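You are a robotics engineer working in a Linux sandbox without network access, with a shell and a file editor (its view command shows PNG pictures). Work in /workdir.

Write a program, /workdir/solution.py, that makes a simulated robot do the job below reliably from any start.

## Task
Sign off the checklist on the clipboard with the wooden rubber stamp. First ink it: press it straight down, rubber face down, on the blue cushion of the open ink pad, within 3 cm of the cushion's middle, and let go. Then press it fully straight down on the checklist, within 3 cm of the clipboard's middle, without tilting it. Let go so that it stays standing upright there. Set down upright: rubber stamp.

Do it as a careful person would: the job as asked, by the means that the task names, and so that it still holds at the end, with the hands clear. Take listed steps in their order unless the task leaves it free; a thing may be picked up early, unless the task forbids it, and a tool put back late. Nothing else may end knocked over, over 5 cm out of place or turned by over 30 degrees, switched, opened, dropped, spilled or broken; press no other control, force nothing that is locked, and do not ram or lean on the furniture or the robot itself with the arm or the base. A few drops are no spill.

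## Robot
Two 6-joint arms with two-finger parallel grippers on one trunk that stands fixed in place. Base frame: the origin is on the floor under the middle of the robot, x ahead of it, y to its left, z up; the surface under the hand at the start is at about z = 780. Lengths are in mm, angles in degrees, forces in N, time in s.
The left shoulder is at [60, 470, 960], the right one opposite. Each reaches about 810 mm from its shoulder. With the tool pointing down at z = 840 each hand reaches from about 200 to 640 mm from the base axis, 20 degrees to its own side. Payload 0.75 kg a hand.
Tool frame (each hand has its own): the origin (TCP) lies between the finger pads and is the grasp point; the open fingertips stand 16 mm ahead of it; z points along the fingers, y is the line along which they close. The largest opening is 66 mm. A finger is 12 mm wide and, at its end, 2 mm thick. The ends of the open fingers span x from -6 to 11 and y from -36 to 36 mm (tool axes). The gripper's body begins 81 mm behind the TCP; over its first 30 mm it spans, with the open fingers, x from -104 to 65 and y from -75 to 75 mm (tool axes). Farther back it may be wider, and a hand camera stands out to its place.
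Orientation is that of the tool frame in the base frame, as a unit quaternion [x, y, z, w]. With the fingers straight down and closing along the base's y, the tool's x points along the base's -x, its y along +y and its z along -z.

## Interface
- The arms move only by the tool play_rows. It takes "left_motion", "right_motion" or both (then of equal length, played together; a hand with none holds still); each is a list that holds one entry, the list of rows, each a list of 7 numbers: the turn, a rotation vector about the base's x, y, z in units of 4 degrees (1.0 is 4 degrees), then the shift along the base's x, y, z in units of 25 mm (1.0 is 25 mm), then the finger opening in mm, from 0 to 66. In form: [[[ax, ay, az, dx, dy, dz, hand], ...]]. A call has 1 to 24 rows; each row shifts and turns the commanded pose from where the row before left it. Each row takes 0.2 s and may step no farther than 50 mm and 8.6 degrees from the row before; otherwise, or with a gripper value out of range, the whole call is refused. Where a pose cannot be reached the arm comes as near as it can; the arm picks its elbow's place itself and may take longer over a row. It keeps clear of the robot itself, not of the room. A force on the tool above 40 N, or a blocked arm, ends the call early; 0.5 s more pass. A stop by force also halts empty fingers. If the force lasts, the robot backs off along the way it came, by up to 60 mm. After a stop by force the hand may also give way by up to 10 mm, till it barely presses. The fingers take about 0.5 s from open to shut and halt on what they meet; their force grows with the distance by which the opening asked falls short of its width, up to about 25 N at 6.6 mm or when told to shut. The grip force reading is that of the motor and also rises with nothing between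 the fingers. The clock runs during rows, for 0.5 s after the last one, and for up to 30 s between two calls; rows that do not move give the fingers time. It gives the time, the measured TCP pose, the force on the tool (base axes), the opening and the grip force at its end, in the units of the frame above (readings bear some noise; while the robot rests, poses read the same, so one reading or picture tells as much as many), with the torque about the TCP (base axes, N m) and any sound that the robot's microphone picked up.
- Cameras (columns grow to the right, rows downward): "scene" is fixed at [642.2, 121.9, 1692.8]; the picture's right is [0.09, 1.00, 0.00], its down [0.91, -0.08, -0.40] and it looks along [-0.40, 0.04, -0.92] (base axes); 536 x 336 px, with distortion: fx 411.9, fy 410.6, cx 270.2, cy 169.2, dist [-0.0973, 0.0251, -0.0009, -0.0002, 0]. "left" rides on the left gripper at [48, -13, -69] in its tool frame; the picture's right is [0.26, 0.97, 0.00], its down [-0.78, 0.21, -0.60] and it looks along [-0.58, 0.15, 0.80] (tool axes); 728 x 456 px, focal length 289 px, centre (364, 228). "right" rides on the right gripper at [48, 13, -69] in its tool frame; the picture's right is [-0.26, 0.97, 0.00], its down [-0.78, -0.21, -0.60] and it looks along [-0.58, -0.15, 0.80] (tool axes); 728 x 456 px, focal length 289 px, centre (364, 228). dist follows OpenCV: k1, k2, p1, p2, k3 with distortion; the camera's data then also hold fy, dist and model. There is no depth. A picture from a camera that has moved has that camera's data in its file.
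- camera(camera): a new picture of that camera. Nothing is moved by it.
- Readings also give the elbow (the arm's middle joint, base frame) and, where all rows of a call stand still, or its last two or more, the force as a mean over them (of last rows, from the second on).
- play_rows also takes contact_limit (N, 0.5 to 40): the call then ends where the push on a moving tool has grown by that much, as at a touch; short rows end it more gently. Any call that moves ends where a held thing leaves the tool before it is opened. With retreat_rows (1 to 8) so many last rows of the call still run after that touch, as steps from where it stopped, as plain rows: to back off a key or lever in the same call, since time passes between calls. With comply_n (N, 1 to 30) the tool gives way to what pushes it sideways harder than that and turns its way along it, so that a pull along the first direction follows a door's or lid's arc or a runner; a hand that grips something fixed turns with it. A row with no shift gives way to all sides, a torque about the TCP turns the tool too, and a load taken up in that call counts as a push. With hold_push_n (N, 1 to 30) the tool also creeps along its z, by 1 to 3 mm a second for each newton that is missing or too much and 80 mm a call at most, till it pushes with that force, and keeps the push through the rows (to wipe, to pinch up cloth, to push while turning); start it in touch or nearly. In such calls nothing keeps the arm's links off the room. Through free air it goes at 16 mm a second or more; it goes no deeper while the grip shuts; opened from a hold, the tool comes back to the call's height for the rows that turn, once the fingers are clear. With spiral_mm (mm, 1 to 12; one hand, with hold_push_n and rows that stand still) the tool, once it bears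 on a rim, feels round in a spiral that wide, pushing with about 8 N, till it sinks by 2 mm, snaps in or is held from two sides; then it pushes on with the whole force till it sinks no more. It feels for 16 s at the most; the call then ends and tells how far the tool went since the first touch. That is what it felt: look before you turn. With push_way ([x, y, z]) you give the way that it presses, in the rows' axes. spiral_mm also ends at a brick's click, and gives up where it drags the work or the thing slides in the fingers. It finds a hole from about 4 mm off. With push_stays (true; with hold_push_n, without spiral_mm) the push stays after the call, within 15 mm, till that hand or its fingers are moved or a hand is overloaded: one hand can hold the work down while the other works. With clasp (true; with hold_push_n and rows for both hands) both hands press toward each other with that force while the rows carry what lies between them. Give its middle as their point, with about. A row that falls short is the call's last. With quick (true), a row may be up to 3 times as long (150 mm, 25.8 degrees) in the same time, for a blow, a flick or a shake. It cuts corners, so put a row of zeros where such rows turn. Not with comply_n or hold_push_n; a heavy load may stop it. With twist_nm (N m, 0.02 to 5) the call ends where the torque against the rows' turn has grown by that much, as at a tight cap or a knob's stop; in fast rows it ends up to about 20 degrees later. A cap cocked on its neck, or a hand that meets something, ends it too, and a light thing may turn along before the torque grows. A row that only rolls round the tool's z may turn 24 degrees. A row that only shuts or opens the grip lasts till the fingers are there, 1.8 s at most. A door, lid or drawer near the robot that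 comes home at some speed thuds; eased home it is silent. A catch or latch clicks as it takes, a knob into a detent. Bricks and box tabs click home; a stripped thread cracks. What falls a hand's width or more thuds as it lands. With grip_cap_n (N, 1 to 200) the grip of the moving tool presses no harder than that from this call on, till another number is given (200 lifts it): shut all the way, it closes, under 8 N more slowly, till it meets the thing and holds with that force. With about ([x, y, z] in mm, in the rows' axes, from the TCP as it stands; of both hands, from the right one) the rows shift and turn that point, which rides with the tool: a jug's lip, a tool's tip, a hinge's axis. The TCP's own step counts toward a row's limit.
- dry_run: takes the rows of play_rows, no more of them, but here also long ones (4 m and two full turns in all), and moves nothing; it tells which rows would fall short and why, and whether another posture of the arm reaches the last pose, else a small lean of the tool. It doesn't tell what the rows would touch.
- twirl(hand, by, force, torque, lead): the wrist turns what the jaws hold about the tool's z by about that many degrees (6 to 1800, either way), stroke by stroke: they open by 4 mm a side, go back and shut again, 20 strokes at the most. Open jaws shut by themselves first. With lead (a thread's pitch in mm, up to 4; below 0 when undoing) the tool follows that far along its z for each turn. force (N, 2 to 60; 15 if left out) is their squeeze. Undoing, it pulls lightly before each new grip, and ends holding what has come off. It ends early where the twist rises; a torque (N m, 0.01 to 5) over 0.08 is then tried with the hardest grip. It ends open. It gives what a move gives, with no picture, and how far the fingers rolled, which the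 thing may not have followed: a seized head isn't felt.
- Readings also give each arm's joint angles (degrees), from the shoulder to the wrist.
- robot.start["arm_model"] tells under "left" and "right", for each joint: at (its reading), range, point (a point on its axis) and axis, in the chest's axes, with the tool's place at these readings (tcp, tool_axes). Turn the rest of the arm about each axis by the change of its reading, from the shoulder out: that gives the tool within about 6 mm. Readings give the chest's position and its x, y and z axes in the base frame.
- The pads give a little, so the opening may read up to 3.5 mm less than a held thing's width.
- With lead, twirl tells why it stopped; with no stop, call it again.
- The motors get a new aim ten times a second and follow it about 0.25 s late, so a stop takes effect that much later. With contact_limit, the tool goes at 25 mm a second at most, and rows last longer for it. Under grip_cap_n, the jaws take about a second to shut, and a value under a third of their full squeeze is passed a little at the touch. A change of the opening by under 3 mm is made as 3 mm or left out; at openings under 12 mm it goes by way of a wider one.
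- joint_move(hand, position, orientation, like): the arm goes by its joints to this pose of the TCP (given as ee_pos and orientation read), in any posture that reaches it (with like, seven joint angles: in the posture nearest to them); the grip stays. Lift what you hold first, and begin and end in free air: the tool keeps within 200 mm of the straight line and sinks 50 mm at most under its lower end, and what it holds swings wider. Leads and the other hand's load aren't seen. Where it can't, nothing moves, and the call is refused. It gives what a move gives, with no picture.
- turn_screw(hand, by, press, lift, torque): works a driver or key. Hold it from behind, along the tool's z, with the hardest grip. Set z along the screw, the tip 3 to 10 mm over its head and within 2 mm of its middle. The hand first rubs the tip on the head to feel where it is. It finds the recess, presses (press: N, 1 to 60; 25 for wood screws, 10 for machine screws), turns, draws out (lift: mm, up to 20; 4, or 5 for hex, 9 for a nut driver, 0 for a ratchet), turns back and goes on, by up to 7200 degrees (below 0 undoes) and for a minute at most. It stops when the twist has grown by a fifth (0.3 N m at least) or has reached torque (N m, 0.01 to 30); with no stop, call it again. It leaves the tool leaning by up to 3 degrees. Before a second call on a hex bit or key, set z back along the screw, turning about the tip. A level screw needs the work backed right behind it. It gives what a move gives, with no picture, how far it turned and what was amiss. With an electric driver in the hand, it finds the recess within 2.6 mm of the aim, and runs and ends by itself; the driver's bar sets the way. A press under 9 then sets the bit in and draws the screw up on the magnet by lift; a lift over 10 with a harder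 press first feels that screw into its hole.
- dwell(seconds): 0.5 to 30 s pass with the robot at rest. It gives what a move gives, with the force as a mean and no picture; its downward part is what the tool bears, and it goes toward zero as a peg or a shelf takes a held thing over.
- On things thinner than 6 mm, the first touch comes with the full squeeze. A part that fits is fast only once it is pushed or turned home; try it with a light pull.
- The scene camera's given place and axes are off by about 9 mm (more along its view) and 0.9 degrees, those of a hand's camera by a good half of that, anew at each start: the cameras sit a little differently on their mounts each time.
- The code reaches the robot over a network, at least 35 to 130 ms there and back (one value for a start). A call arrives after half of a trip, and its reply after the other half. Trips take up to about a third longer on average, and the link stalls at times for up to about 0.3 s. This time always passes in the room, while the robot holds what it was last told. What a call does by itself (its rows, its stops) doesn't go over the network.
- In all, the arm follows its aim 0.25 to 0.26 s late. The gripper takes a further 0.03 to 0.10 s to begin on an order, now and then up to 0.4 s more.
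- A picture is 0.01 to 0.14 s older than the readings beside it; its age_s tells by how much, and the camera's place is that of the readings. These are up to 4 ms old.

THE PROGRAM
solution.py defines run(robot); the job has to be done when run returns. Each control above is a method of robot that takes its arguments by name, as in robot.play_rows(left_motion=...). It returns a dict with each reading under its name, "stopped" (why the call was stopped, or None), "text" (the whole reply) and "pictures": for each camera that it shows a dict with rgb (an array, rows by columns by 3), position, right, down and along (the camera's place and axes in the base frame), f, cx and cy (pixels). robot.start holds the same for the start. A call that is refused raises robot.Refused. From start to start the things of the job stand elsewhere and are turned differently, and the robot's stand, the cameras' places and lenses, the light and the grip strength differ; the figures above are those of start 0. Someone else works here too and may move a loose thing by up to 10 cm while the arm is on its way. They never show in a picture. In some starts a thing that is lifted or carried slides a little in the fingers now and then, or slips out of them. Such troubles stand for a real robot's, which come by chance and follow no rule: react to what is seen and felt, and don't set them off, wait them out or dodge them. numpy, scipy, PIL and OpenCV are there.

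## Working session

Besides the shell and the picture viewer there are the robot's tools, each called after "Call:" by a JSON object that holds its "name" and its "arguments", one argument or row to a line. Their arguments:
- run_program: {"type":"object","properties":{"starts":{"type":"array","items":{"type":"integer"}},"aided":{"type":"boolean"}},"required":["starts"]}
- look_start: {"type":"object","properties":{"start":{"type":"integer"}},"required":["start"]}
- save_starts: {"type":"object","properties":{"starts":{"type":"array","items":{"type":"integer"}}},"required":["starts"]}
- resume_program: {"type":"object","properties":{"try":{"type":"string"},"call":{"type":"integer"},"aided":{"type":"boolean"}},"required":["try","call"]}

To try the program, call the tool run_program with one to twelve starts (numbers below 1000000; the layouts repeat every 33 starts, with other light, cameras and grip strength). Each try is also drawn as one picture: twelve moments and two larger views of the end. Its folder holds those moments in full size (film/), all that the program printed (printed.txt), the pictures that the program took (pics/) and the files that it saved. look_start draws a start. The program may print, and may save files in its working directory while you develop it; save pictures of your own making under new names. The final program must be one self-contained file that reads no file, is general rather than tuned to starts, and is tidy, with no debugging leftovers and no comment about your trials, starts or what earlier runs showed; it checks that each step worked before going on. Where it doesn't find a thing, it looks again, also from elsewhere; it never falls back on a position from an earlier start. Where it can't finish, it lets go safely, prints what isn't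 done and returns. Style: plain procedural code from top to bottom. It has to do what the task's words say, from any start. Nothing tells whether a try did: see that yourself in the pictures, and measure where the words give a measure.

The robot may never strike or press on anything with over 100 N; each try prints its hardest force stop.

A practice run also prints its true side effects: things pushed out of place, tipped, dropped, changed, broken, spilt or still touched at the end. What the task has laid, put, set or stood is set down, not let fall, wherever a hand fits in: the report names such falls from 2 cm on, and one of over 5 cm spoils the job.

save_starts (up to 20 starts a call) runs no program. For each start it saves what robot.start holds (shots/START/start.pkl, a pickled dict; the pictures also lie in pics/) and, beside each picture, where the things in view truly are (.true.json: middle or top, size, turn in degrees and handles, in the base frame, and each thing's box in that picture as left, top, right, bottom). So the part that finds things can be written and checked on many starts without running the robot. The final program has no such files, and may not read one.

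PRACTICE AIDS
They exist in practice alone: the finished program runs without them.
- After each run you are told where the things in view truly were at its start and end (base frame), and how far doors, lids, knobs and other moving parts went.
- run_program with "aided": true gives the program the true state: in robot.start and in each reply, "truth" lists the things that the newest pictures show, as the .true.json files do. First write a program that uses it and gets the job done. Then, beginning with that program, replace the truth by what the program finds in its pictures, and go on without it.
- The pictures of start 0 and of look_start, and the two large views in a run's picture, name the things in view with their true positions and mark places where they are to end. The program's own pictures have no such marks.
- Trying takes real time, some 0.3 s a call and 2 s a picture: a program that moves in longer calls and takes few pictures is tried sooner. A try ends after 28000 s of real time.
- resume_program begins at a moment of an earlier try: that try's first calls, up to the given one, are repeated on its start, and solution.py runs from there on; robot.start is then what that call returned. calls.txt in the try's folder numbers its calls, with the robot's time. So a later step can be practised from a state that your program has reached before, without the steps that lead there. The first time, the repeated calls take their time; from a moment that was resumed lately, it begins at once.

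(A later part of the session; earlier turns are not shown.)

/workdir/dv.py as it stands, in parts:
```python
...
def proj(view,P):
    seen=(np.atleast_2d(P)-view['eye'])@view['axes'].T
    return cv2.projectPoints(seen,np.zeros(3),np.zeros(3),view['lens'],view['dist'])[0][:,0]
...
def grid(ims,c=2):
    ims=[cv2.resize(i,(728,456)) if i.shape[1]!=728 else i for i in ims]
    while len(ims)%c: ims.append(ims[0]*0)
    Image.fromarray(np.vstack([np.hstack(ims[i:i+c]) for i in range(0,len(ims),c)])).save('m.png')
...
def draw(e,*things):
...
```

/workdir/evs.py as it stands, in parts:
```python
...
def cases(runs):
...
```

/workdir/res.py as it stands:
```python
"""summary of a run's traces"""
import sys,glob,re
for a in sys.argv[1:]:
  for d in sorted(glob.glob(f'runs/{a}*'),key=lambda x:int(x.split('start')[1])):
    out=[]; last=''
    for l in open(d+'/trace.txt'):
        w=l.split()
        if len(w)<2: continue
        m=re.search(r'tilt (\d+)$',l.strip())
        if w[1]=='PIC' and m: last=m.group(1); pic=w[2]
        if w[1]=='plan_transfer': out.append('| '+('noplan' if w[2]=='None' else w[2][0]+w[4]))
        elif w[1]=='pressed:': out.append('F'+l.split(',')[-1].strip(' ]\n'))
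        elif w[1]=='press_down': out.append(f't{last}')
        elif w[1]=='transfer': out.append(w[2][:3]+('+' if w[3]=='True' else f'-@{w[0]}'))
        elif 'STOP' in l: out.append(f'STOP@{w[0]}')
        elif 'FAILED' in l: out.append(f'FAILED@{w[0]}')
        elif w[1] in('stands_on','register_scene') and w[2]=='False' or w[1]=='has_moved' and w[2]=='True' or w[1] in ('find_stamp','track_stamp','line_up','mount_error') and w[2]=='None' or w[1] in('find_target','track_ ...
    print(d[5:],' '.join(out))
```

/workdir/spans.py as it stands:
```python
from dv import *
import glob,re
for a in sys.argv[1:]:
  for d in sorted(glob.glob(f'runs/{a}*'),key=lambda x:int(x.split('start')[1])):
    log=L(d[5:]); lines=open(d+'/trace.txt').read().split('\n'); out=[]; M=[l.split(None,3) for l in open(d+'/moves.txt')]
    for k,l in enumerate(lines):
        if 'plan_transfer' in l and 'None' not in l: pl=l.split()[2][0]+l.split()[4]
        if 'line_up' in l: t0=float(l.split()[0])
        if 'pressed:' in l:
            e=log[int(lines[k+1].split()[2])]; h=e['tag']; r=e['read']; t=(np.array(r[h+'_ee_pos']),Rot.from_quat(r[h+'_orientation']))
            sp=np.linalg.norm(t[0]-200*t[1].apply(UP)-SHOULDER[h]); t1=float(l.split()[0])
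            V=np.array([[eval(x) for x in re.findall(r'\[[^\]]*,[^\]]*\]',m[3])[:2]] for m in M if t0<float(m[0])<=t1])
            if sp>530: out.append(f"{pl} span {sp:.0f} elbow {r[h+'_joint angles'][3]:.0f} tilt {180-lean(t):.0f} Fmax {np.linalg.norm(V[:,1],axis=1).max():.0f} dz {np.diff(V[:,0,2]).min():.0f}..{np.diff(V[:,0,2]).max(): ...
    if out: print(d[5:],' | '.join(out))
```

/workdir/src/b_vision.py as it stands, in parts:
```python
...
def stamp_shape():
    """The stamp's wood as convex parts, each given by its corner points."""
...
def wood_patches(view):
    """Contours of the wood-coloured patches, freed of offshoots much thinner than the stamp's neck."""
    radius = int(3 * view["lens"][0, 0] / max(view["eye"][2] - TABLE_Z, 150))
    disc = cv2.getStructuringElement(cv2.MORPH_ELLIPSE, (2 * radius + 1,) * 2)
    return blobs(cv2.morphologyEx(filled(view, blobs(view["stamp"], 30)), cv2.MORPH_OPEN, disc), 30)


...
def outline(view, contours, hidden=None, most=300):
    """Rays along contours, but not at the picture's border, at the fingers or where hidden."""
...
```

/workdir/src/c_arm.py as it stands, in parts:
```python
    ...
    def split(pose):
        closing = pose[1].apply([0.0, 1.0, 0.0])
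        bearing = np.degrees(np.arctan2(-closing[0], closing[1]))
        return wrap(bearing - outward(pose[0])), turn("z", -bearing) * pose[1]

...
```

Call:
{"name": "run_program", "arguments": {
  "starts": [111,112,113,114,115,116,117,118,119,120,121,122]
}}

```text
start 111: the program ran to its end; ended at 113 s after 106 calls; force stops 0; side effects: none; picture: runs/014_start111/film.png
truly, at the start (base frame, mm): rubber stamp middle [311.0, -194.0, 819.0], turned -90.0 degrees; ink pad top [486.0, -488.0, 794.0], turned 93.0 degrees; clipboard middle [377.0, 42.0, 789.0], turned -11.0 degrees; ink pad middle [450.0, -490.0, 788.0], turned 93.0 degrees; shirt back panel middle [640.0, -141.0, 783.0], its own corners [[544.0, 148.0, 783.0], [550.0, -425.0, 782.0], [588.0, -406.0, 784.0], [661.0, 20.0, 785.0]], 57% lying open; shirt back panel middle [723.0, -132.0, 782.0], its own corners [[534.0, 143.0, 782.0], [548.0, -412.0, 782.0], [896.0, -388.0, 782.0], [826.0, 63.0, 783.0]], 100% lying open; shirt back panel middle [726.0, -123.0, 780.0], its own corners [[529.0, 162.0, 780.0], [554.0, -423.0, 780.0], [904.0, -386.0, 780.0], [876.0, 163.0, 780.0]], 100% lying open; shirt back panel middle [729.0, -139.0, 781.0], its own corners [[542.0, 156.0, 781.0], [551.0, -442.0, 780.0], [904.0, -411.0, 780.0], [881.0, 142.0, 781.0]], 100% lying open
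truly, at the end (base frame, mm): rubber stamp middle [379.0, 41.0, 823.0], turned -60.0 degrees; ink pad top [486.0, -488.0, 794.0], turned 93.0 degrees; clipboard middle [377.0, 42.0, 789.0], turned -11.0 degrees; ink pad middle [450.0, -490.0, 788.0], turned 93.0 degrees
truly, parts that move: iron heat dial turns from 0 (shut) to 240 (open) degrees: 180 at the start, 180 to 180 on the way, 180 at the end; steam button slides from 0 (shut) to 4 (open) mm: -0 at the start, -0 to -0 on the way, -0 at the end
Done: the stamp was inked and stands on the checklist.

start 112: the program ran to its end; ended at 102 s after 96 calls; force stops 0; side effects: none; picture: runs/014_start112/film.png
truly, at the start (base frame, mm): rubber stamp middle [454.0, -108.0, 819.0], turned -90.0 degrees; ink pad top [395.0, -272.0, 794.0], turned 114.0 degrees; clipboard middle [394.0, 99.0, 789.0], turned 0.0 degrees; ink pad middle [362.0, -287.0, 788.0], turned 114.0 degrees; shirt back panel middle [690.0, -91.0, 783.0], its own corners [[594.0, 198.0, 783.0], [600.0, -374.0, 782.0], [638.0, -356.0, 784.0], [711.0, 70.0, 785.0]], 57% lying open; shirt back panel middle [773.0, -82.0, 782.0], its own corners [[584.0, 193.0, 782.0], [599.0, -361.0, 782.0], [946.0, -338.0, 782.0], [876.0, 113.0, 783.0]], 100% lying open; shirt back panel middle [779.0, -89.0, 781.0], its own corners [[592.0, 206.0, 781.0], [601.0, -392.0, 780.0], [955.0, -361.0, 780.0], [931.0, 192.0, 781.0]], 100% lying open; shirt back panel middle [776.0, -73.0, 780.0], its own corners [[579.0, 212.0, 780.0], [604.0, -373.0, 780.0], [954.0, -336.0, 780.0], [926.0, 213.0, 780.0]], 100% lying open
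truly, at the end (base frame, mm): rubber stamp middle [394.0, 104.0, 823.0], turned -91.0 degrees; ink pad top [395.0, -272.0, 794.0], turned 114.0 degrees; clipboard middle [394.0, 99.0, 789.0], turned 0.0 degrees
Done: the stamp was inked and stands on the checklist.

start 113: the program ran to its end; ended at 100 s after 95 calls; force stops 0; side effects: none; picture: runs/014_start113/film.png
truly, at the start (base frame, mm): rubber stamp middle [301.0, -290.0, 819.0], turned -90.0 degrees; ink pad top [508.0, -251.0, 794.0], turned 107.0 degrees; clipboard middle [412.0, 39.0, 789.0], turned -170.0 degrees; ink pad middle [473.0, -262.0, 788.0], turned 107.0 degrees; shirt back panel middle [690.0, -141.0, 783.0], its own corners [[594.0, 148.0, 783.0], [600.0, -424.0, 782.0], [638.0, -406.0, 784.0], [711.0, 20.0, 785.0]], 57% lying open
truly, at the end (base frame, mm): rubber stamp middle [399.0, 46.0, 823.0], turned -76.0 degrees; ink pad top [508.0, -251.0, 794.0], turned 107.0 degrees; clipboard middle [412.0, 39.0, 789.0], turned -170.0 degrees
Done: the stamp was inked and stands on the checklist.

start 114: the program ran to its end; ended at 150 s after 136 calls; force stops 0; side effects: none; picture: runs/014_start114/film.png
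truly, at the start (base frame, mm): rubber stamp middle [512.0, -161.0, 819.0], turned -90.0 degrees; ink pad top [425.0, -212.0, 794.0], turned 69.0 degrees; clipboard middle [378.0, 257.0, 789.0], turned 178.0 degrees; ink pad middle [391.0, -199.0, 788.0], turned 69.0 degrees
truly, at the end (base frame, mm): rubber stamp middle [375.0, 257.0, 823.0], turned -105.0 degrees; ink pad top [425.0, -212.0, 794.0], turned 69.0 degrees; clipboard middle [378.0, 257.0, 789.0], turned 178.0 degrees
Done: the stamp was inked and stands on the checklist.

start 115: the program ran to its end; ended at 102 s after 90 calls; force stops 0; side effects: none; picture: runs/014_start115/film.png
truly, at the start (base frame, mm): rubber stamp middle [498.0, 125.0, 819.0], turned -90.0 degrees; ink pad top [417.0, -48.0, 794.0], turned 47.0 degrees; clipboard middle [383.0, 459.0, 789.0], turned -87.0 degrees; ink pad middle [391.0, -23.0, 788.0], turned 47.0 degrees; shirt back panel middle [640.0, -91.0, 783.0], its own corners [[544.0, 198.0, 783.0], [550.0, -374.0, 782.0], [588.0, -356.0, 784.0], [661.0, 70.0, 785.0]], 57% lying open; shirt back panel middle [723.0, -82.0, 782.0], its own corners [[534.0, 193.0, 782.0], [549.0, -361.0, 782.0], [896.0, -338.0, 782.0], [826.0, 113.0, 783.0]], 100% lying open; shirt back panel middle [726.0, -73.0, 780.0], its own corners [[529.0, 212.0, 780.0], [554.0, -373.0, 780.0], [904.0, -336.0, 780.0], [876.0, 213.0, 780.0]], 100% lying open; shirt back panel middle [729.0, -89.0, 781.0], its own corners [[542.0, 206.0, 781.0], [551.0, -392.0, 780.0], [905.0, -361.0, 780.0], [881.0, 192.0, 781.0]], 100% lying open; looped cloth scrap middle [660.0, 337.0, 785.0]; bundle ticket middle [666.0, 370.0, 780.0], its own corners [[630.0, 385.0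, 780.0], [641.0, 340.0, 780.0], [701.0, 354.0, 780.0], [691.0, 399.0, 780.0]], 100% lying open
truly, at the end (base frame, mm): rubber stamp middle [392.0, 453.0, 823.0], turned -135.0 degrees; ink pad top [418.0, -48.0, 794.0], turned 47.0 degrees; clipboard middle [383.0, 459.0, 789.0], turned -87.0 degrees
Done: the stamp was inked and stands on the checklist.

start 116: the program ran to its end; ended at 103 s after 94 calls; force stops 0; side effects: none; picture: runs/014_start116/film.png
truly, at the start (base frame, mm): rubber stamp middle [350.0, 51.0, 819.0], turned -90.0 degrees; ink pad top [449.0, -3.0, 794.0], turned -170.0 degrees; clipboard middle [363.0, 299.0, 789.0], turned -173.0 degrees; ink pad middle [455.0, -39.0, 788.0], turned -170.0 degrees; shirt back panel middle [640.0, -141.0, 783.0], its own corners [[544.0, 148.0, 783.0], [550.0, -424.0, 782.0], [588.0, -406.0, 784.0], [661.0, 20.0, 785.0]], 57% lying open; bundle ticket middle [666.0, 320.0, 780.0], its own corners [[630.0, 335.0, 780.0], [641.0, 290.0, 780.0], [701.0, 304.0, 780.0], [691.0, 349.0, 780.0]], 100% lying open; looped cloth scrap middle [660.0, 287.0, 785.0]; shirt back panel middle [723.0, -132.0, 782.0], its own corners [[534.0, 143.0, 782.0], [549.0, -411.0, 782.0], [896.0, -388.0, 782.0], [826.0, 63.0, 783.0]], 100% lying open; shirt back panel middle [726.0, -123.0, 780.0], its own corners [[529.0, 162.0, 780.0], [554.0, -423.0, 780.0], [904.0, -386.0, 780.0], [876.0, 163.0, 780.0]], 100% lying open; shirt back panel middle [729.0, -139.0, 781.0], its own corners [[542.0, 156.0, 781.0], [551.0, -442.0, 780.0], [905.0, -411.0, 780.0], [881.0, 142.0, 781.0]], 100% lying open
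truly, at the end (base frame, mm): rubber stamp middle [364.0, 298.0, 823.0], turned 148.0 degrees; ink pad top [449.0, -3.0, 794.0], turned -170.0 degrees; clipboard middle [363.0, 299.0, 789.0], turned -173.0 degrees
Done: the stamp was inked and stands on the checklist.

start 117: the program ran to its end; ended at 96 s after 85 calls; force stops 0; side effects: none; picture: runs/014_start117/film.png
truly, at the start (base frame, mm): rubber stamp middle [461.0, 6.0, 819.0], turned -90.0 degrees; ink pad top [308.0, -88.0, 794.0], turned 163.0 degrees; clipboard middle [359.0, 313.0, 789.0], turned 11.0 degrees; uncut label strip middle [616.0, -758.0, 750.0], its own corners [[315.0, -685.0, 750.0], [307.0, -743.0, 750.0], [917.0, -831.0, 750.0], [925.0, -773.0, 750.0]], 100% lying open; looped cloth scrap middle [660.0, 287.0, 785.0]; bundle ticket middle [666.0, 319.0, 780.0], its own corners [[630.0, 335.0, 780.0], [641.0, 290.0, 780.0], [701.0, 304.0, 780.0], [691.0, 349.0, 780.0]], 100% lying open
truly, at the end (base frame, mm): rubber stamp middle [358.0, 312.0, 823.0], turned -32.0 degrees; ink pad top [308.0, -88.0, 794.0], turned 163.0 degrees; clipboard middle [359.0, 313.0, 789.0], turned 11.0 degrees
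Done: the stamp was inked and stands on the checklist.

start 118: the program ran to its end; ended at 102 s after 97 calls; force stops 0; side effects: none; picture: runs/014_start118/film.png
truly, at the start (base frame, mm): rubber stamp middle [378.0, 73.0, 819.0], turned -90.0 degrees; ink pad top [528.0, -59.0, 794.0], turned -27.0 degrees; clipboard middle [506.0, 383.0, 789.0], turned 1.0 degrees; ink pad middle [545.0, -27.0, 788.0], turned -27.0 degrees; shirt back panel middle [740.0, -41.0, 783.0], its own corners [[644.0, 248.0, 783.0], [650.0, -324.0, 782.0], [688.0, -306.0, 784.0], [761.0, 120.0, 785.0]], 57% lying open
truly, at the end (base frame, mm): rubber stamp middle [505.0, 383.0, 823.0], turned -45.0 degrees; ink pad top [528.0, -59.0, 794.0], turned -27.0 degrees; clipboard middle [506.0, 383.0, 789.0], turned 1.0 degrees
Done: the stamp was inked and stands on the checklist.

start 119: the program ran to its end; ended at 155 s after 130 calls; force stops 0; side effects: none; picture: runs/014_start119/film.png
truly, at the start (base frame, mm): rubber stamp middle [380.0, 118.0, 819.0], turned -90.0 degrees; ink pad top [475.0, -174.0, 794.0], turned 77.0 degrees; clipboard middle [421.0, 351.0, 789.0], turned 178.0 degrees; ink pad middle [440.0, -166.0, 788.0], turned 77.0 degrees; looped cloth scrap middle [660.0, 287.0, 785.0]; bundle ticket middle [666.0, 319.0, 780.0], its own corners [[630.0, 335.0, 780.0], [641.0, 290.0, 780.0], [701.0, 304.0, 780.0], [691.0, 349.0, 780.0]], 100% lying open; shirt back panel middle [640.0, -141.0, 783.0], its own corners [[544.0, 148.0, 783.0], [550.0, -425.0, 782.0], [588.0, -406.0, 784.0], [661.0, 20.0, 785.0]], 57% lying open
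truly, at the end (base frame, mm): rubber stamp middle [426.0, 353.0, 823.0], turned -105.0 degrees; ink pad top [475.0, -174.0, 794.0], turned 77.0 degrees; clipboard middle [421.0, 351.0, 789.0], turned 178.0 degrees
Done: the stamp was inked and stands on the checklist.

start 120: the program ran to its end; ended at 123 s after 106 calls; force stops 0; side effects: none; picture: runs/014_start120/film.png
truly, at the start (base frame, mm): rubber stamp middle [362.0, -20.0, 819.0], turned -90.0 degrees; ink pad top [469.0, -139.0, 794.0], turned -161.0 degrees; clipboard middle [381.0, 236.0, 789.0], turned -11.0 degrees; ink pad middle [481.0, -173.0, 788.0], turned -161.0 degrees; shirt back panel middle [690.0, -91.0, 783.0], its own corners [[594.0, 198.0, 783.0], [600.0, -375.0, 782.0], [638.0, -356.0, 784.0], [711.0, 70.0, 785.0]], 57% lying open
truly, at the end (base frame, mm): rubber stamp middle [375.0, 235.0, 823.0], turned 169.0 degrees; ink pad top [469.0, -139.0, 794.0], turned -161.0 degrees; clipboard middle [381.0, 236.0, 789.0], turned -11.0 degrees
Done: the stamp was inked and stands on the checklist.

start 121: the program ran to its end; ended at 112 s after 102 calls; force stops 0; side effects: none; picture: runs/014_start121/film.png
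truly, at the start (base frame, mm): rubber stamp middle [507.0, -89.0, 819.0], turned -90.0 degrees; ink pad top [535.0, -251.0, 794.0], turned 126.0 degrees; clipboard middle [444.0, 130.0, 789.0], turned -176.0 degrees; ink pad middle [506.0, -272.0, 788.0], turned 126.0 degrees; shirt back panel middle [740.0, -91.0, 783.0], its own corners [[644.0, 198.0, 783.0], [650.0, -374.0, 782.0], [688.0, -356.0, 784.0], [761.0, 70.0, 785.0]], 57% lying open
truly, at the end (base frame, mm): rubber stamp middle [436.0, 130.0, 823.0], turned -58.0 degrees; ink pad top [535.0, -251.0, 794.0], turned 126.0 degrees; clipboard middle [444.0, 130.0, 789.0], turned -176.0 degrees
truly, parts that move: iron heat dial turns from 0 (shut) to 240 (open) degrees: 180 at the start, 180 to 180 on the way, 180 at the end
Done: the stamp was inked and stands on the checklist.

start 122: the program ran to its end; ended at 98 s after 87 calls; force stops 0; side effects: none; picture: runs/014_start122/film.png
truly, at the start (base frame, mm): rubber stamp middle [529.0, 175.0, 819.0], turned -90.0 degrees; ink pad top [436.0, 34.0, 794.0], turned 168.0 degrees; clipboard middle [500.0, 372.0, 789.0], turned 106.0 degrees; ink pad middle [429.0, -1.0, 788.0], turned 168.0 degrees; shirt back panel middle [740.0, -141.0, 783.0], its own corners [[644.0, 148.0, 783.0], [650.0, -425.0, 782.0], [688.0, -406.0, 784.0], [761.0, 20.0, 785.0]], 57% lying open
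truly, at the end (base frame, mm): rubber stamp middle [501.0, 372.0, 823.0], turned 165.0 degrees; ink pad top [436.0, 34.0, 794.0], turned 168.0 degrees; clipboard middle [500.0, 372.0, 789.0], turned 106.0 degrees
Done: the stamp was inked and stands on the checklist.
```

```bash
cd /workdir; python3 res.py 014; python3 slide.py 014; python3 spans.py 014; cat > land.py <<'EOF'
"""where the stamp stood on the cushion (scene camera's own relative measure), hand-camera shifts, levelling"""
import sys,glob,re,numpy as np
for a in sys.argv[1:]:
  for d in sorted(glob.glob(f'runs/{a}*'),key=lambda x:int(x.split('start')[1])):
    out=[]; 
    for l in open(d+'/trace.txt'):
        w=l.split()
        if len(w)<2: continue
        m=re.search(r'\[.*?\]',l)
        if w[1]=='find_stamp' and m: s=np.array(eval(m[0]))
        if w[1]=='find_target' and m: t=np.array(eval(m[0])); n=w[2][:3]
        if w[1]=='stands_on': out.append(f'{n} {np.hypot(*(s-t)[:2]):.0f} |')
        if w[1]=='square_up': out.append('sq'+str(np.round(eval(m[0])).astype(int).tolist()).replace(' ',''))
        if w[1]=='track_target': out.append('tt'+(str(np.round(eval(m[0])[:2]).astype(int).tolist()).replace(' ','')+w[-1][-3:] if m else 'None'))
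        if w[1]=='register_scene': out.append('rg'+str(np.round(eval(m[0])[:2]).astype(int).tolist()).replace(' ',''))
    print(d[5:],*out)
EOF
python3 land.py 013 014
```

```text
014_start111 | r0 F22.4 t cus+ | r20 F17.6 t che+
014_start112 | r0 F18.0 t cus+ | r35 F18.0 t che+
014_start113 | r0 F16.6 t cus+ | r25 F13.7 t che+
014_start114 | r5 F18.0 t cus+ | noplan | r5 F6.9 t tab+ | l5 F20.2 t che+
014_start115 | l25 F21.5 t cus+ | l30 F21.3 t che+
014_start116 | r25 F18.5 t cus+ | l25 F17.9 t che+
014_start117 | r25 F21.4 t cus+ | l25 F20.1 t che+
014_start118 | r30 F16.2 t cus+ | l40 F19.0 t che+
014_start119 | r45 !mount_error@13.9 !track_target@39.0 F21.4 t cus+ | noplan | r0 F10.4 t tab+ | l0 F21.2 t che+
014_start120 | r5 F17.7 t cus+ | l55 F20.0 t che+
014_start121 | r10 F17.8 t cus+ | r45 F20.2 t che+
014_start122 | l20 F16.1 t cus+ | l15 F17.9 t che+
014_start111 [0,0,0,2,-2] [0,0,0,0,0]
014_start112 [0,0,0,0,0] [0,0,0,-1,-1]
014_start113 [0,0,0,1,-3] [0,0,0,-1,0]
014_start114 [1,1,0,2,1] [0,0,0,-1,2] [0,0,2,2,0]
014_start115 [0,0,-3,5,-7] [0,0,0,0,0]
014_start116 [0,0,0,0,0] [0,0,0,0,0]
014_start117 [0,0,0,0,0] [0,0,0,-1,0]
014_start118 [0,0,0,0,1] [0,0,0,0,1]
014_start119 [0,0,0,0,-1] [0,0,0,-1,0] [-1,0,1,-1,0]
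014_start120 [0,0,-3,0,-3] [0,0,0,0,1]
014_start121 [0,0,0,0,-1] [0,0,0,0,0]
014_start122 [0,0,0,0,0] [0,0,0,-1,0]
014_start111 r20 span 549 elbow 61 tilt 18 Fmax 29 dz -6..1
014_start112 r35 span 548 elbow 62 tilt 38 Fmax 25 dz -4..0
014_start113 r25 span 541 elbow 64 tilt 26 Fmax 28 dz -6..1
014_start114 r5 span 537 elbow 66 tilt 6 Fmax 19 dz -5..0
014_start115 l25 span 570 elbow 51 tilt 21 Fmax 28 dz -4..0
014_start116 r25 span 548 elbow 62 tilt 24 Fmax 26 dz -5..3
014_start118 r30 span 572 elbow 49 tilt 25 Fmax 24 dz -6..0
014_start119 r0 span 541 elbow 65 tilt 1 Fmax 18 dz -6..0
014_start120 r5 span 545 elbow 63 tilt 3 Fmax 24 dz -5..0
014_start121 r45 span 562 elbow 55 tilt 49 Fmax 24 dz -6..0
014_start122 l20 span 544 elbow 63 tilt 15 Fmax 22 dz -6..0
013_start99 rg[29,-2] sq[0,0,0] tt[5,-3].00 cus 5 | rg[2,-2] sq[1,-1,0] tt[-9,1].90 che 3 |
013_start100 rg[16,1] sq[-2,0,0] tt[-12,-5].00 cus 6 | rg[-11,2] rg[7,-4] sq[3,-1,-5] tt[-1,-1].99 che 4 |
013_start101 rg[3,-3] sq[-1,2,2] tt[5,-4].00 cus 8 | rg[0,3] sq[0,-1,1] tt[2,-4].98 che 13 |
013_start102 rg[-19,8] sq[-1,-2,-1] tt[7,-14].00 cus 12 | rg[-6,-3] sq[2,-1,0] tt[2,2].81 che 10 |
013_start103 rg[10,12] sq[-1,-2,5] tt[8,-5].00 cus 5 | rg[5,-1] sq[0,0,-1] tt[-3,-4].97 che 1 |
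013_start104 rg[13,10] sq[-1,-1,-1] tt[0,1].99 cus 2 | rg[6,0] sq[0,2,0] tt[-7,2].00 che 17 |
013_start105 rg[-2,4] sq[-1,-3,4] tt[4,-1].00 cus 2 | rg[-1,-3] sq[0,-3,3] tt[3,1].00 che 1 |
013_start106 rg[-8,-4] sq[-2,2,0] tt[-2,-9].00 cus 9 | rg[-2,0] rg[-4,-5] sq[-2,-1,5] tt[8,-4].96 che 1 |
013_start107 rg[16,-2] sq[2,3,-2] tt[-5,6].99 cus 2 | rg[-6,0] sq[2,-1,0] tt[1,13].00 che 4 |
013_start108 rg[-10,17] sq[-1,2,0] tt[-4,-6].00 cus 10 | rg[-2,-1] sq[-2,0,0] tt[5,-14].99 che 1 |
013_start109 rg[-17,-4] rg[2,-1] sq[2,0,-2] tt[3,-2].93 cus 10 | rg[-1,-2] sq[2,0,-2] tt[-1,6].96 che 3 |
013_start110 rg[1,-3] sq[0,-3,3] tt[2,2].93 cus 2 | rg[0,0] rg[7,2] sq[2,1,-1] tt[0,-4].76 che 2 |
014_start111 rg[-13,4] sq[0,1,-1] tt[2,7].97 cus 2 | rg[3,-1] sq[2,2,-1] tt[-4,2].79 che 2 |
014_start112 rg[5,10] sq[0,-1,3] tt[4,0].00 cus 2 | rg[0,0] sq[-1,-4,2] tt[-1,1].89 che 6 |
014_start113 rg[26,-13] sq[-4,2,0] tt[-3,-7].99 cus 3 | rg[-6,4] sq[-4,-1,-1] tt[-2,1].54 che 16 |
014_start114 rg[-4,17] sq[0,1,0] tt[0,-8].00 cus 7 | rg[1,0] rg[3,4] sq[2,2,-2] tt[-7,-2].96 che 5 |
014_start115 rg[12,-16] sq[0,5,1] tt[2,3].00 cus 6 | rg[-7,-5] sq[2,3,-4] tt[-6,4].53 che 10 |
014_start116 rg[5,5] sq[0,1,2] tt[-1,-6].00 cus 8 | rg[-4,-5] sq[2,0,-4] tt[5,-1].81 che 1 |
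014_start117 rg[7,7] sq[1,-1,0] tt[-1,1].99 cus 2 | rg[-3,-3] sq[0,0,1] tt[6,2].00 che 2 |
014_start118 rg[5,22] sq[-3,-2,2] tt[7,-3].62 cus 8 | rg[7,-4] sq[-3,3,2] tt[-2,-10].00 che 1 |
014_start119 rg[-2,-14] sq[0,0,-3] ttNone cus 4 | rg[-3,4] rg[2,5] sq[-4,4,3] tt[-4,-11].00 che 4 |
014_start120 rg[1,6] sq[2,1,1] tt[0,4].00 cus 1 | rg[-3,-13] sq[2,-6,-5] tt[-10,-1].00 che 7 |
014_start121 rg[5,38] sq[-5,-4,4] tt[6,-4].98 cus 4 | rg[-8,5] sq[-2,-4,5] tt[1,0].69 che 8 |
014_start122 rg[-7,-2] sq[4,-1,0] tt[-5,0].00 cus 6 | rg[0,0] sq[2,2,-1] tt[-4,-4].90 che 0 |
```

```bash
cd /workdir && grep -m1 -A20 'set_fingers 0.0' runs/014_start115/trace.txt | cut -c1-150; grep -m1 -A20 'set_fingers 0.0' runs/014_start120/trace.txt | cut -c1-150; cat > showheld.py <<'EOF'
from evs import *
want=sys.argv[1:]; ims=[]
for key,e,v,g in cases(sorted({k.split(':')[0] for k in want})):
    if key in want:
        im=draw(e,(stamp_shape(),g))
        for u in proj(v,v['eye']+100*outline(v,wood_patches(v))): cv2.circle(im,tuple(u.astype(int).tolist()),1,(255,0,255),-1)
        ims.append(cv2.resize(im[:300,150:630],(728,456)))
grid(ims)
EOF
python3 showheld.py 014_start115:{5,6,7,8,9}
```

```text
  21.2 set_fingers 0.0 -> 28.6 at [502.7, 120.5, 846.0]
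  21.2 PIC 6 left 
  21.2 track_stamp [502.6, 124.5, 781.8] z[-1.5, -3.7] yaw 88 knob in tool [2.6, 0.4, 2.7] [-23.0, -3.4]
  28.6 PIC 7 left 
  28.6 track_stamp [420.4, -49.8, 833.6] z[-0.1, 0.0] yaw 46 knob in tool [2.6, 0.3, 2.4] [-23.0, -3.6]
  28.6 square_up [0.2, 5.0, 0.7]
  28.6 track_target cushion [1.7, 3.2, -1.0] share 1.00
  30.9 PIC 8 left 
  30.9 track_stamp [422.9, -44.0, 814.1] z[4.9, 0.1] yaw 47 knob in tool [2.9, 0.3, 2.1] [-22.8, -3.5]
  30.9 shows cushion 1.00
  30.9 line_up 19.975945064654127
  43.7 pressed: force [5.8, -15.1, 21.5]
  43.7 PIC 9 left 
  43.7 track_stamp [430.2, -45.5, 792.1] z[-3.4, -1.5] yaw 47 knob in tool [3.0, 0.3, -0.4] [-18.1, -10.7]
  45.1 press_down (np.float64(19.975945064654127), 12.0) True at [429.5, -48.5, 853.4]
  46.3 set_fingers 66.0 -> 65.5 at [431.3, -39.1, 833.2]
  49.5 transfer cushion True
  56.3 PIC 10 scene 
  56.3 find_stamp [432.3, -44.7, 790.1] z[0.3, 0.3] yaw 50
  56.3 find_target cushion [426.2, -44.6, 793.4] z[0.0, -0.0] yaw 48
  56.3 stands_on True
  33.1 set_fingers 0.0 -> 29.6 at [360.5, -12.5, 847.6]
  33.1 PIC 7 right 
  33.1 track_stamp [358.2, -11.2, 781.6] z[0.8, -3.3] yaw 90 knob in tool [3.7, -0.3, 4.9] [-2.9, -2.1]
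  41.7 PIC 8 right 
  41.7 track_stamp [468.1, -132.3, 834.0] z[-0.8, -0.3] yaw 19 knob in tool [3.5, -0.2, 5.0] [-2.7, -2.1]
  41.7 square_up [2.5, 1.3, 0.9]
  41.7 track_target cushion [0.0, 4.1, -0.5] share 1.00
  43.2 PIC 9 right 
  43.2 track_stamp [465.4, -127.9, 813.4] z[0.6, -4.9] yaw 19 knob in tool [3.4, -0.1, 4.3] [-2.5, -4.6]
  46.2 PIC 10 right 
  46.2 track_stamp [466.4, -128.7, 815.4] z[1.0, -2.8] yaw 20 knob in tool [3.5, -0.1, 4.2] [-2.5, -5.0]
  46.2 shows cushion 1.00
  46.2 line_up 21.348499728337398
  58.8 pressed: force [-9.9, -8.9, 17.7]
  58.8 PIC 11 right 
  58.8 track_stamp [467.8, -127.5, 793.2] z[0.9, -3.3] yaw 20 knob in tool [3.3, -0.3, 2.0] [-2.8, -5.2]
  61.0 press_down (np.float64(21.348499728337398), 12.0) True at [470.6, -132.8, 856.1]
  62.2 set_fingers 66.0 -> 65.9 at [470.2, -133.1, 856.0]
  65.3 transfer cushion True
  71.0 PIC 12 scene 
  71.0 find_stamp [465.2, -131.4, 791.2] z[-0.2, 0.3] yaw 19
```

View /workdir/m.png

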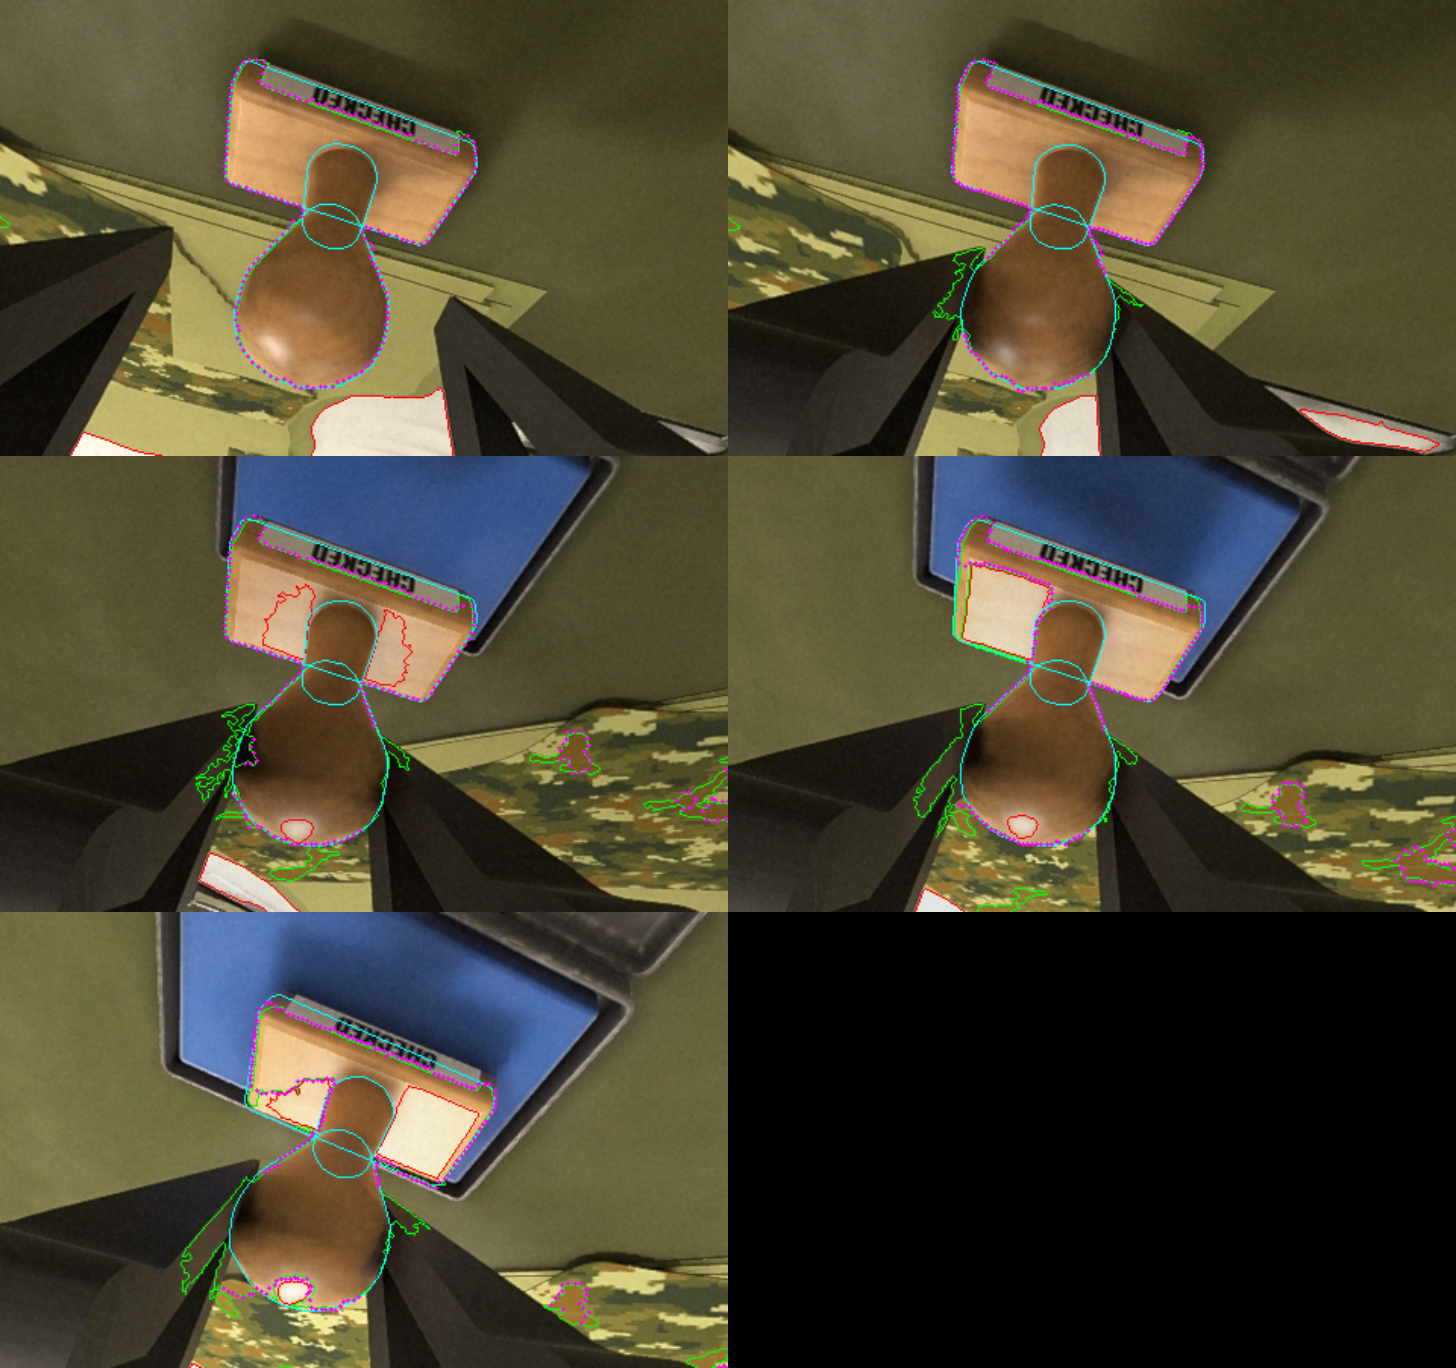

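```bash
cd /workdir && cat > lvl.py <<'EOF'
import sys,glob,re,numpy as np
R=[]
for a in [x for x in sys.argv[1:] if x!='v']:
  for d in sorted(glob.glob(f'runs/{a}*'),key=lambda x:int(x.split('start')[1])):
    pressed=False; sq=None
    for l in open(d+'/trace.txt'):
        w=l.split()
        if len(w)<2: continue
        if w[1]=='plan_transfer' and w[2]!='None': pl=w[2][0]+w[4]; sq=None
        if w[1]=='track_stamp' and 'None' not in l:
            z=np.array(eval(re.search(r'z(\[.*?\])',l)[1]))
            if pressed and sq is not None: R.append((d[5:],name,pl,z,stand,sq,hov))
            pressed=False
        if w[1]=='set_fingers' and w[2]=='0.0': stand=z
        if w[1]=='square_up': t=eval(re.search(r'\[.*?\]',l)[0]); sq=np.array([t[1],-t[0]])
        if w[1]=='track_target': name=w[2][:3]
        if w[1]=='line_up': hov=z
        if w[1]=='pressed:': pressed=True
for n in ('cus','che'):
    X=[r for r in R if r[1]==n]
    if 'v' in sys.argv:
        for r in X: print(*r[:3],'pressed',r[3],'stand',r[4],'sq',r[5],'hover',r[6])
    z,st,sq,hv=(np.array([r[k] for r in X]) for k in (3,4,5,6))
    for lab,p in (('plain',0*z),('stand',st),('stand*.7',.7*st),('sq',sq),('mean',(sq+st)/2),('hover',hv)):
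        e=np.linalg.norm(z-p,axis=1); print(n,lab,'rms %.1f max %.1f'%(np.sqrt((e**2).mean()),e.max()),end=' ; ')
    print()
EOF
python3 lvl.py 013 014 v; awk '$1>30 && $1<50' runs/014_start115/moves.txt | cut -c1-200
```

```text
013_start100 cus r0 pressed [0.1 2.5] stand [-1.2  2.5] sq [0.5 2.4] hover [0.4 2.4]
013_start101 cus r0 pressed [1.  0.8] stand [-1.   0.3] sq [1.6 0.7] hover [2.2 0.5]
013_start102 cus r5 pressed [-2.3  1.7] stand [-3.   0.1] sq [-1.9  0.6] hover [-2.7  0.1]
013_start103 cus r20 pressed [-2.5  1. ] stand [-3.6  2.3] sq [-2.3  1.3] hover [-2.2  1.3]
013_start104 cus r0 pressed [3.6 0.4] stand [ 1.3 -0.9] sq [-0.9  1.4] hover [-0.7  1.7]
013_start105 cus r0 pressed [-2.   0.2] stand [-1.7 -0.4] sq [-2.6  1.2] hover [-2.4  1.2]
013_start106 cus r0 pressed [1.  2.4] stand [0.5 2.8] sq [2.  2.3] hover [2.  2.1]
013_start107 cus r25 pressed [ 2.2 -2.4] stand [ 1.7 -1.7] sq [ 2.7 -2.4] hover [ 3.2 -2.4]
013_start108 cus l25 pressed [2.4 1. ] stand [1.9 0.5] sq [2.4 0.7] hover [2.6 0.6]
013_start109 cus l25 pressed [-2.  -0.4] stand [-1.2 -1.4] sq [-0.2 -2.2] hover [-0.4 -2.1]
013_start110 cus r10 pressed [-1.8 -2.4] stand [-2.1 -2.3] sq [-2.8  0.5] hover [-3.2  0.7]
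014_start111 cus r0 pressed [-0.3 -2.5] stand [ 1.2 -2. ] sq [ 0.9 -0. ] hover [0.8 0.3]
014_start112 cus r0 pressed [-1.1  0.3] stand [-2.1 -0.2] sq [-0.9  0.5] hover [-1.   0.7]
014_start113 cus r0 pressed [2.9 0.5] stand [-0.1  3.6] sq [1.8 3.6] hover [1.3 3.2]
014_start114 cus r5 pressed [ 1.1 -2.9] stand [ 1.5 -0.5] sq [ 1.3 -0.4] hover [ 2.3 -0.8]
014_start115 cus l25 pressed [-3.4 -1.5] stand [-1.4 -3.4] sq [ 5.  -0.2] hover [4.9 0.1]
014_start116 cus r25 pressed [ 0.4 -0.4] stand [-0.7 -0.5] sq [ 0.6 -0. ] hover [ 0.8 -0.2]
014_start117 cus r25 pressed [-0.2 -0.7] stand [-1.3  0.1] sq [-0.7 -0.7] hover [-0.4 -0.5]
014_start118 cus r30 pressed [-2.5  2.6] stand [-3.7  1.2] sq [-1.6  2.6] hover [-1.7  2.7]
014_start119 cus r45 pressed [ 0.7 -0.1] stand [ 0.8 -0.2] sq [0.2 0.5] hover [0.5 0.3]
014_start120 cus r5 pressed [ 0.9 -3.3] stand [ 0.8 -3.3] sq [ 1.3 -2.5] hover [ 1.  -2.8]
014_start121 cus r10 pressed [-4.1  4.3] stand [-4.   2.4] sq [-4.5  5. ] hover [-4.5  5. ]
014_start122 cus l20 pressed [-0.8 -3.9] stand [-0.4 -1.8] sq [-0.7 -3.8] hover [-1.  -3.8]
cus plain rms 2.9 max 5.9 ; cus stand rms 1.8 max 4.3 ; cus stand*.7 rms 1.8 max 3.6 ; cus sq rms 2.5 max 8.5 ; cus mean rms 1.8 max 5.2 ; cus hover rms 2.5 max 8.5 ; 
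013_start99 che l35 pressed [-0.8 -1.8] stand [-1.5 -0. ] sq [-0.9 -1.1] hover [-1.1 -1.1]
013_start100 che l25 pressed [-0.1 -3.7] stand [-2.5 -1.3] sq [-0.8 -2.9] hover [-0.6 -3.8]
013_start101 che r45 pressed [-1.  -0.1] stand [-0.9 -0.3] sq [-1.2 -0. ] hover [-1.8 -1.8]
013_start102 che r40 pressed [-0.8 -0.9] stand [1.  2.3] sq [-0.7 -1.5] hover [-0.8 -1.3]
013_start103 che l40 pressed [-0.2 -0.3] stand [-1.  -0.9] sq [-0.  -0.2] hover [ 0.1 -0.2]
013_start104 che r50 pressed [2.1 0.5] stand [ 0.3 -0.5] sq [1.5 0.2] hover [1.3 0.2]
013_start105 che r35 pressed [-3.1  0.1] stand [-3.3  2.1] sq [-2.9  0. ] hover [-3.  -0.3]
013_start106 che l15 pressed [-0.7  2.6] stand [0.6 3.4] sq [-0.7  2. ] hover [-0.9  1.7]
013_start107 che l35 pressed [-0.2 -1.4] stand [-2.4  0.6] sq [-0.8 -2. ] hover [-0.8 -1.8]
013_start108 che l20 pressed [0.5 1.8] stand [2.4 1.1] sq [0.5 1.8] hover [0.8 1.9]
013_start109 che l25 pressed [-1.  -1.2] stand [-2.7 -0.7] sq [-0.5 -1.8] hover [-0.7 -1.6]
013_start110 che l0 pressed [ 1.3 -1.8] stand [-0.4 -2.5] sq [ 1.1 -2. ] hover [ 0.6 -2. ]
014_start111 che r20 pressed [ 2.7 -1.9] stand [-1.6 -2.1] sq [ 2.3 -2.2] hover [ 2.7 -1.8]
014_start112 che r35 pressed [-2.7  0.1] stand [-2.5  1.2] sq [-3.5  0.9] hover [-3.3  1. ]
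014_start113 che r25 pressed [-1.1  3.5] stand [1.  2.3] sq [-1.3  4. ] hover [-1.3  3.9]
014_start114 che l5 pressed [ 2.1 -2.1] stand [ 0.5 -2.2] sq [ 2. -2.] hover [ 2.  -2.1]
014_start115 che l30 pressed [ 2.7 -2.5] stand [-1.3 -3.2] sq [ 3.  -2.2] hover [ 3.2 -2.4]
014_start116 che l25 pressed [-0.9 -1.8] stand [-1.8 -2.3] sq [-0.4 -2. ] hover [-0.5 -2.2]
014_start117 che l25 pressed [-0.4 -0.2] stand [0.2 1.1] sq [-0.3  0.2] hover [-0.2 -0.1]
014_start118 che l40 pressed [2.8 3.1] stand [3.1 1.1] sq [2.9 2.7] hover [3.  2.6]
014_start119 che l0 pressed [3.6 4.2] stand [5.  1.7] sq [3.8 3.9] hover [4.1 4.1]
014_start120 che l55 pressed [-4.8 -1.6] stand [-6.4 -3. ] sq [-5.7 -1.7] hover [-5.6 -1.4]
014_start121 che r45 pressed [-4.7  2.1] stand [-2.6  4.6] sq [-4.2  1.8] hover [-4.4  1.6]
014_start122 che l15 pressed [ 1.5 -2.2] stand [ 0.  -1.4] sq [ 1.6 -1.9] hover [ 1.8 -2. ]
che plain rms 3.0 max 5.5 ; che stand rms 2.4 max 4.3 ; che stand*.7 rms 2.2 max 3.8 ; che sq rms 0.6 max 1.1 ; che mean rms 1.3 max 2.4 ; che hover rms 0.7 max 1.9 ; 
30.1 left 2 [  8.1   5.3 -19.8] [426.6, -44.7, 874.1] [-18.2, 22.4, -1.5] 28.6 [ 10.5 -17.5]  
30.9 left 1 [ 3.7 -0.5  3.9] [430.3, -45.0, 877.7] [-17.9, 24.0, -3.0] 28.6 [ 10.1 -17.8]  
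32.1 left 1 [ 0.  0. -4.] [430.7, -45.5, 874.4] [-12.9, 15.1, 1.0] 28.6 [ 10.  -17.7]  
32.9 left 1 [-0.2  0.2 -4. ] [431.8, -46.2, 874.9] [-0.2, -1.6, 4.4] 28.6 [ 10.2 -18. ]  
33.7 left 1 [-0.8  0.6 -4. ] [431.4, -45.8, 870.9] [2.7, -5.0, 6.0] 28.6 [ 10.3 -18. ]  
34.5 left 1 [-0.5  0.4 -4. ] [431.0, -45.4, 866.7] [-0.2, 0.3, 4.2] 28.6 [ 10.  -17.9]  
35.3 left 1 [-0.4  0.2 -4. ] [430.5, -44.7, 863.1] [4.3, -5.4, 4.9] 28.6 [  9.7 -17.8]  
36.2 left 1 [-0.1 -0.1 -4. ] [431.5, -45.5, 859.2] [10.6, -12.2, 9.3] 28.6 [ 10.2 -18. ]  
37.0 left 1 [-0.6  0.2 -4. ] [430.1, -46.9, 858.2] [1.7, -1.9, 7.2] 28.4 [ 10.3 -18.2]  
37.8 left 1 [ 0.1  0.9 -4. ] [430.0, -47.0, 858.2] [-7.8, 9.9, 6.8] 28.4 [ 10.3 -18.1]  
38.6 left 1 [ 0.1  1.  -4. ] [429.8, -47.2, 858.0] [7.2, -12.1, 12.0] 28.3 [ 10.4 -18.2]  
39.4 left 1 [ 0.2  1.1 -4. ] [429.9, -47.4, 858.0] [-9.5, 10.7, 9.9] 28.3 [ 10.4 -18.2]  
40.2 left 1 [ 0.2  1.2 -4. ] [428.4, -48.7, 856.7] [-12.9, 14.0, 11.1] 28.0 [ 10.2 -18.1]  
41.0 left 1 [ 1.   1.9 -4. ] [428.1, -48.2, 853.4] [-15.1, 15.3, 10.0] 27.6 [ 10.  -17.8]  
41.9 left 1 [ 1.1  1.6 -4. ] [428.4, -48.3, 853.3] [5.3, -12.9, 19.0] 27.6 [ 10.  -17.9]  
42.7 left 1 [ 1.   1.6 -4. ] [429.2, -49.0, 853.4] [6.8, -16.2, 21.5] 27.6 [ 10.1 -18.3]  
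43.7 left 2 [0. 0. 0.] [429.4, -49.1, 853.3] [5.8, -15.1, 21.5] 27.5 [ 10.1 -18.4]  
45.1 left 2 [-2.1 -3.2  8. ] [429.5, -48.5, 853.4] [-12.7, 13.7, 8.9] 27.5 [ 10.1 -18.2]  
46.3 left 2 [0. 0. 0.] [431.3, -39.1, 833.2] [-8.2, 10.1, 2.6] 65.5 [  8.9 -16. ]  
48.1 left 6 [ 0.  0. 50.] [428.9, -34.3, 852.0] [-0.8, 2.2, -8.6] 65.5 [  7.3 -13.8]  
49.5 left 4 [ 2.4 -4.8 31.2] [433.2, -39.8, 881.4] [-0.6, 1.6, -9.2] 65.5 [  8.9 -15.6]  
```

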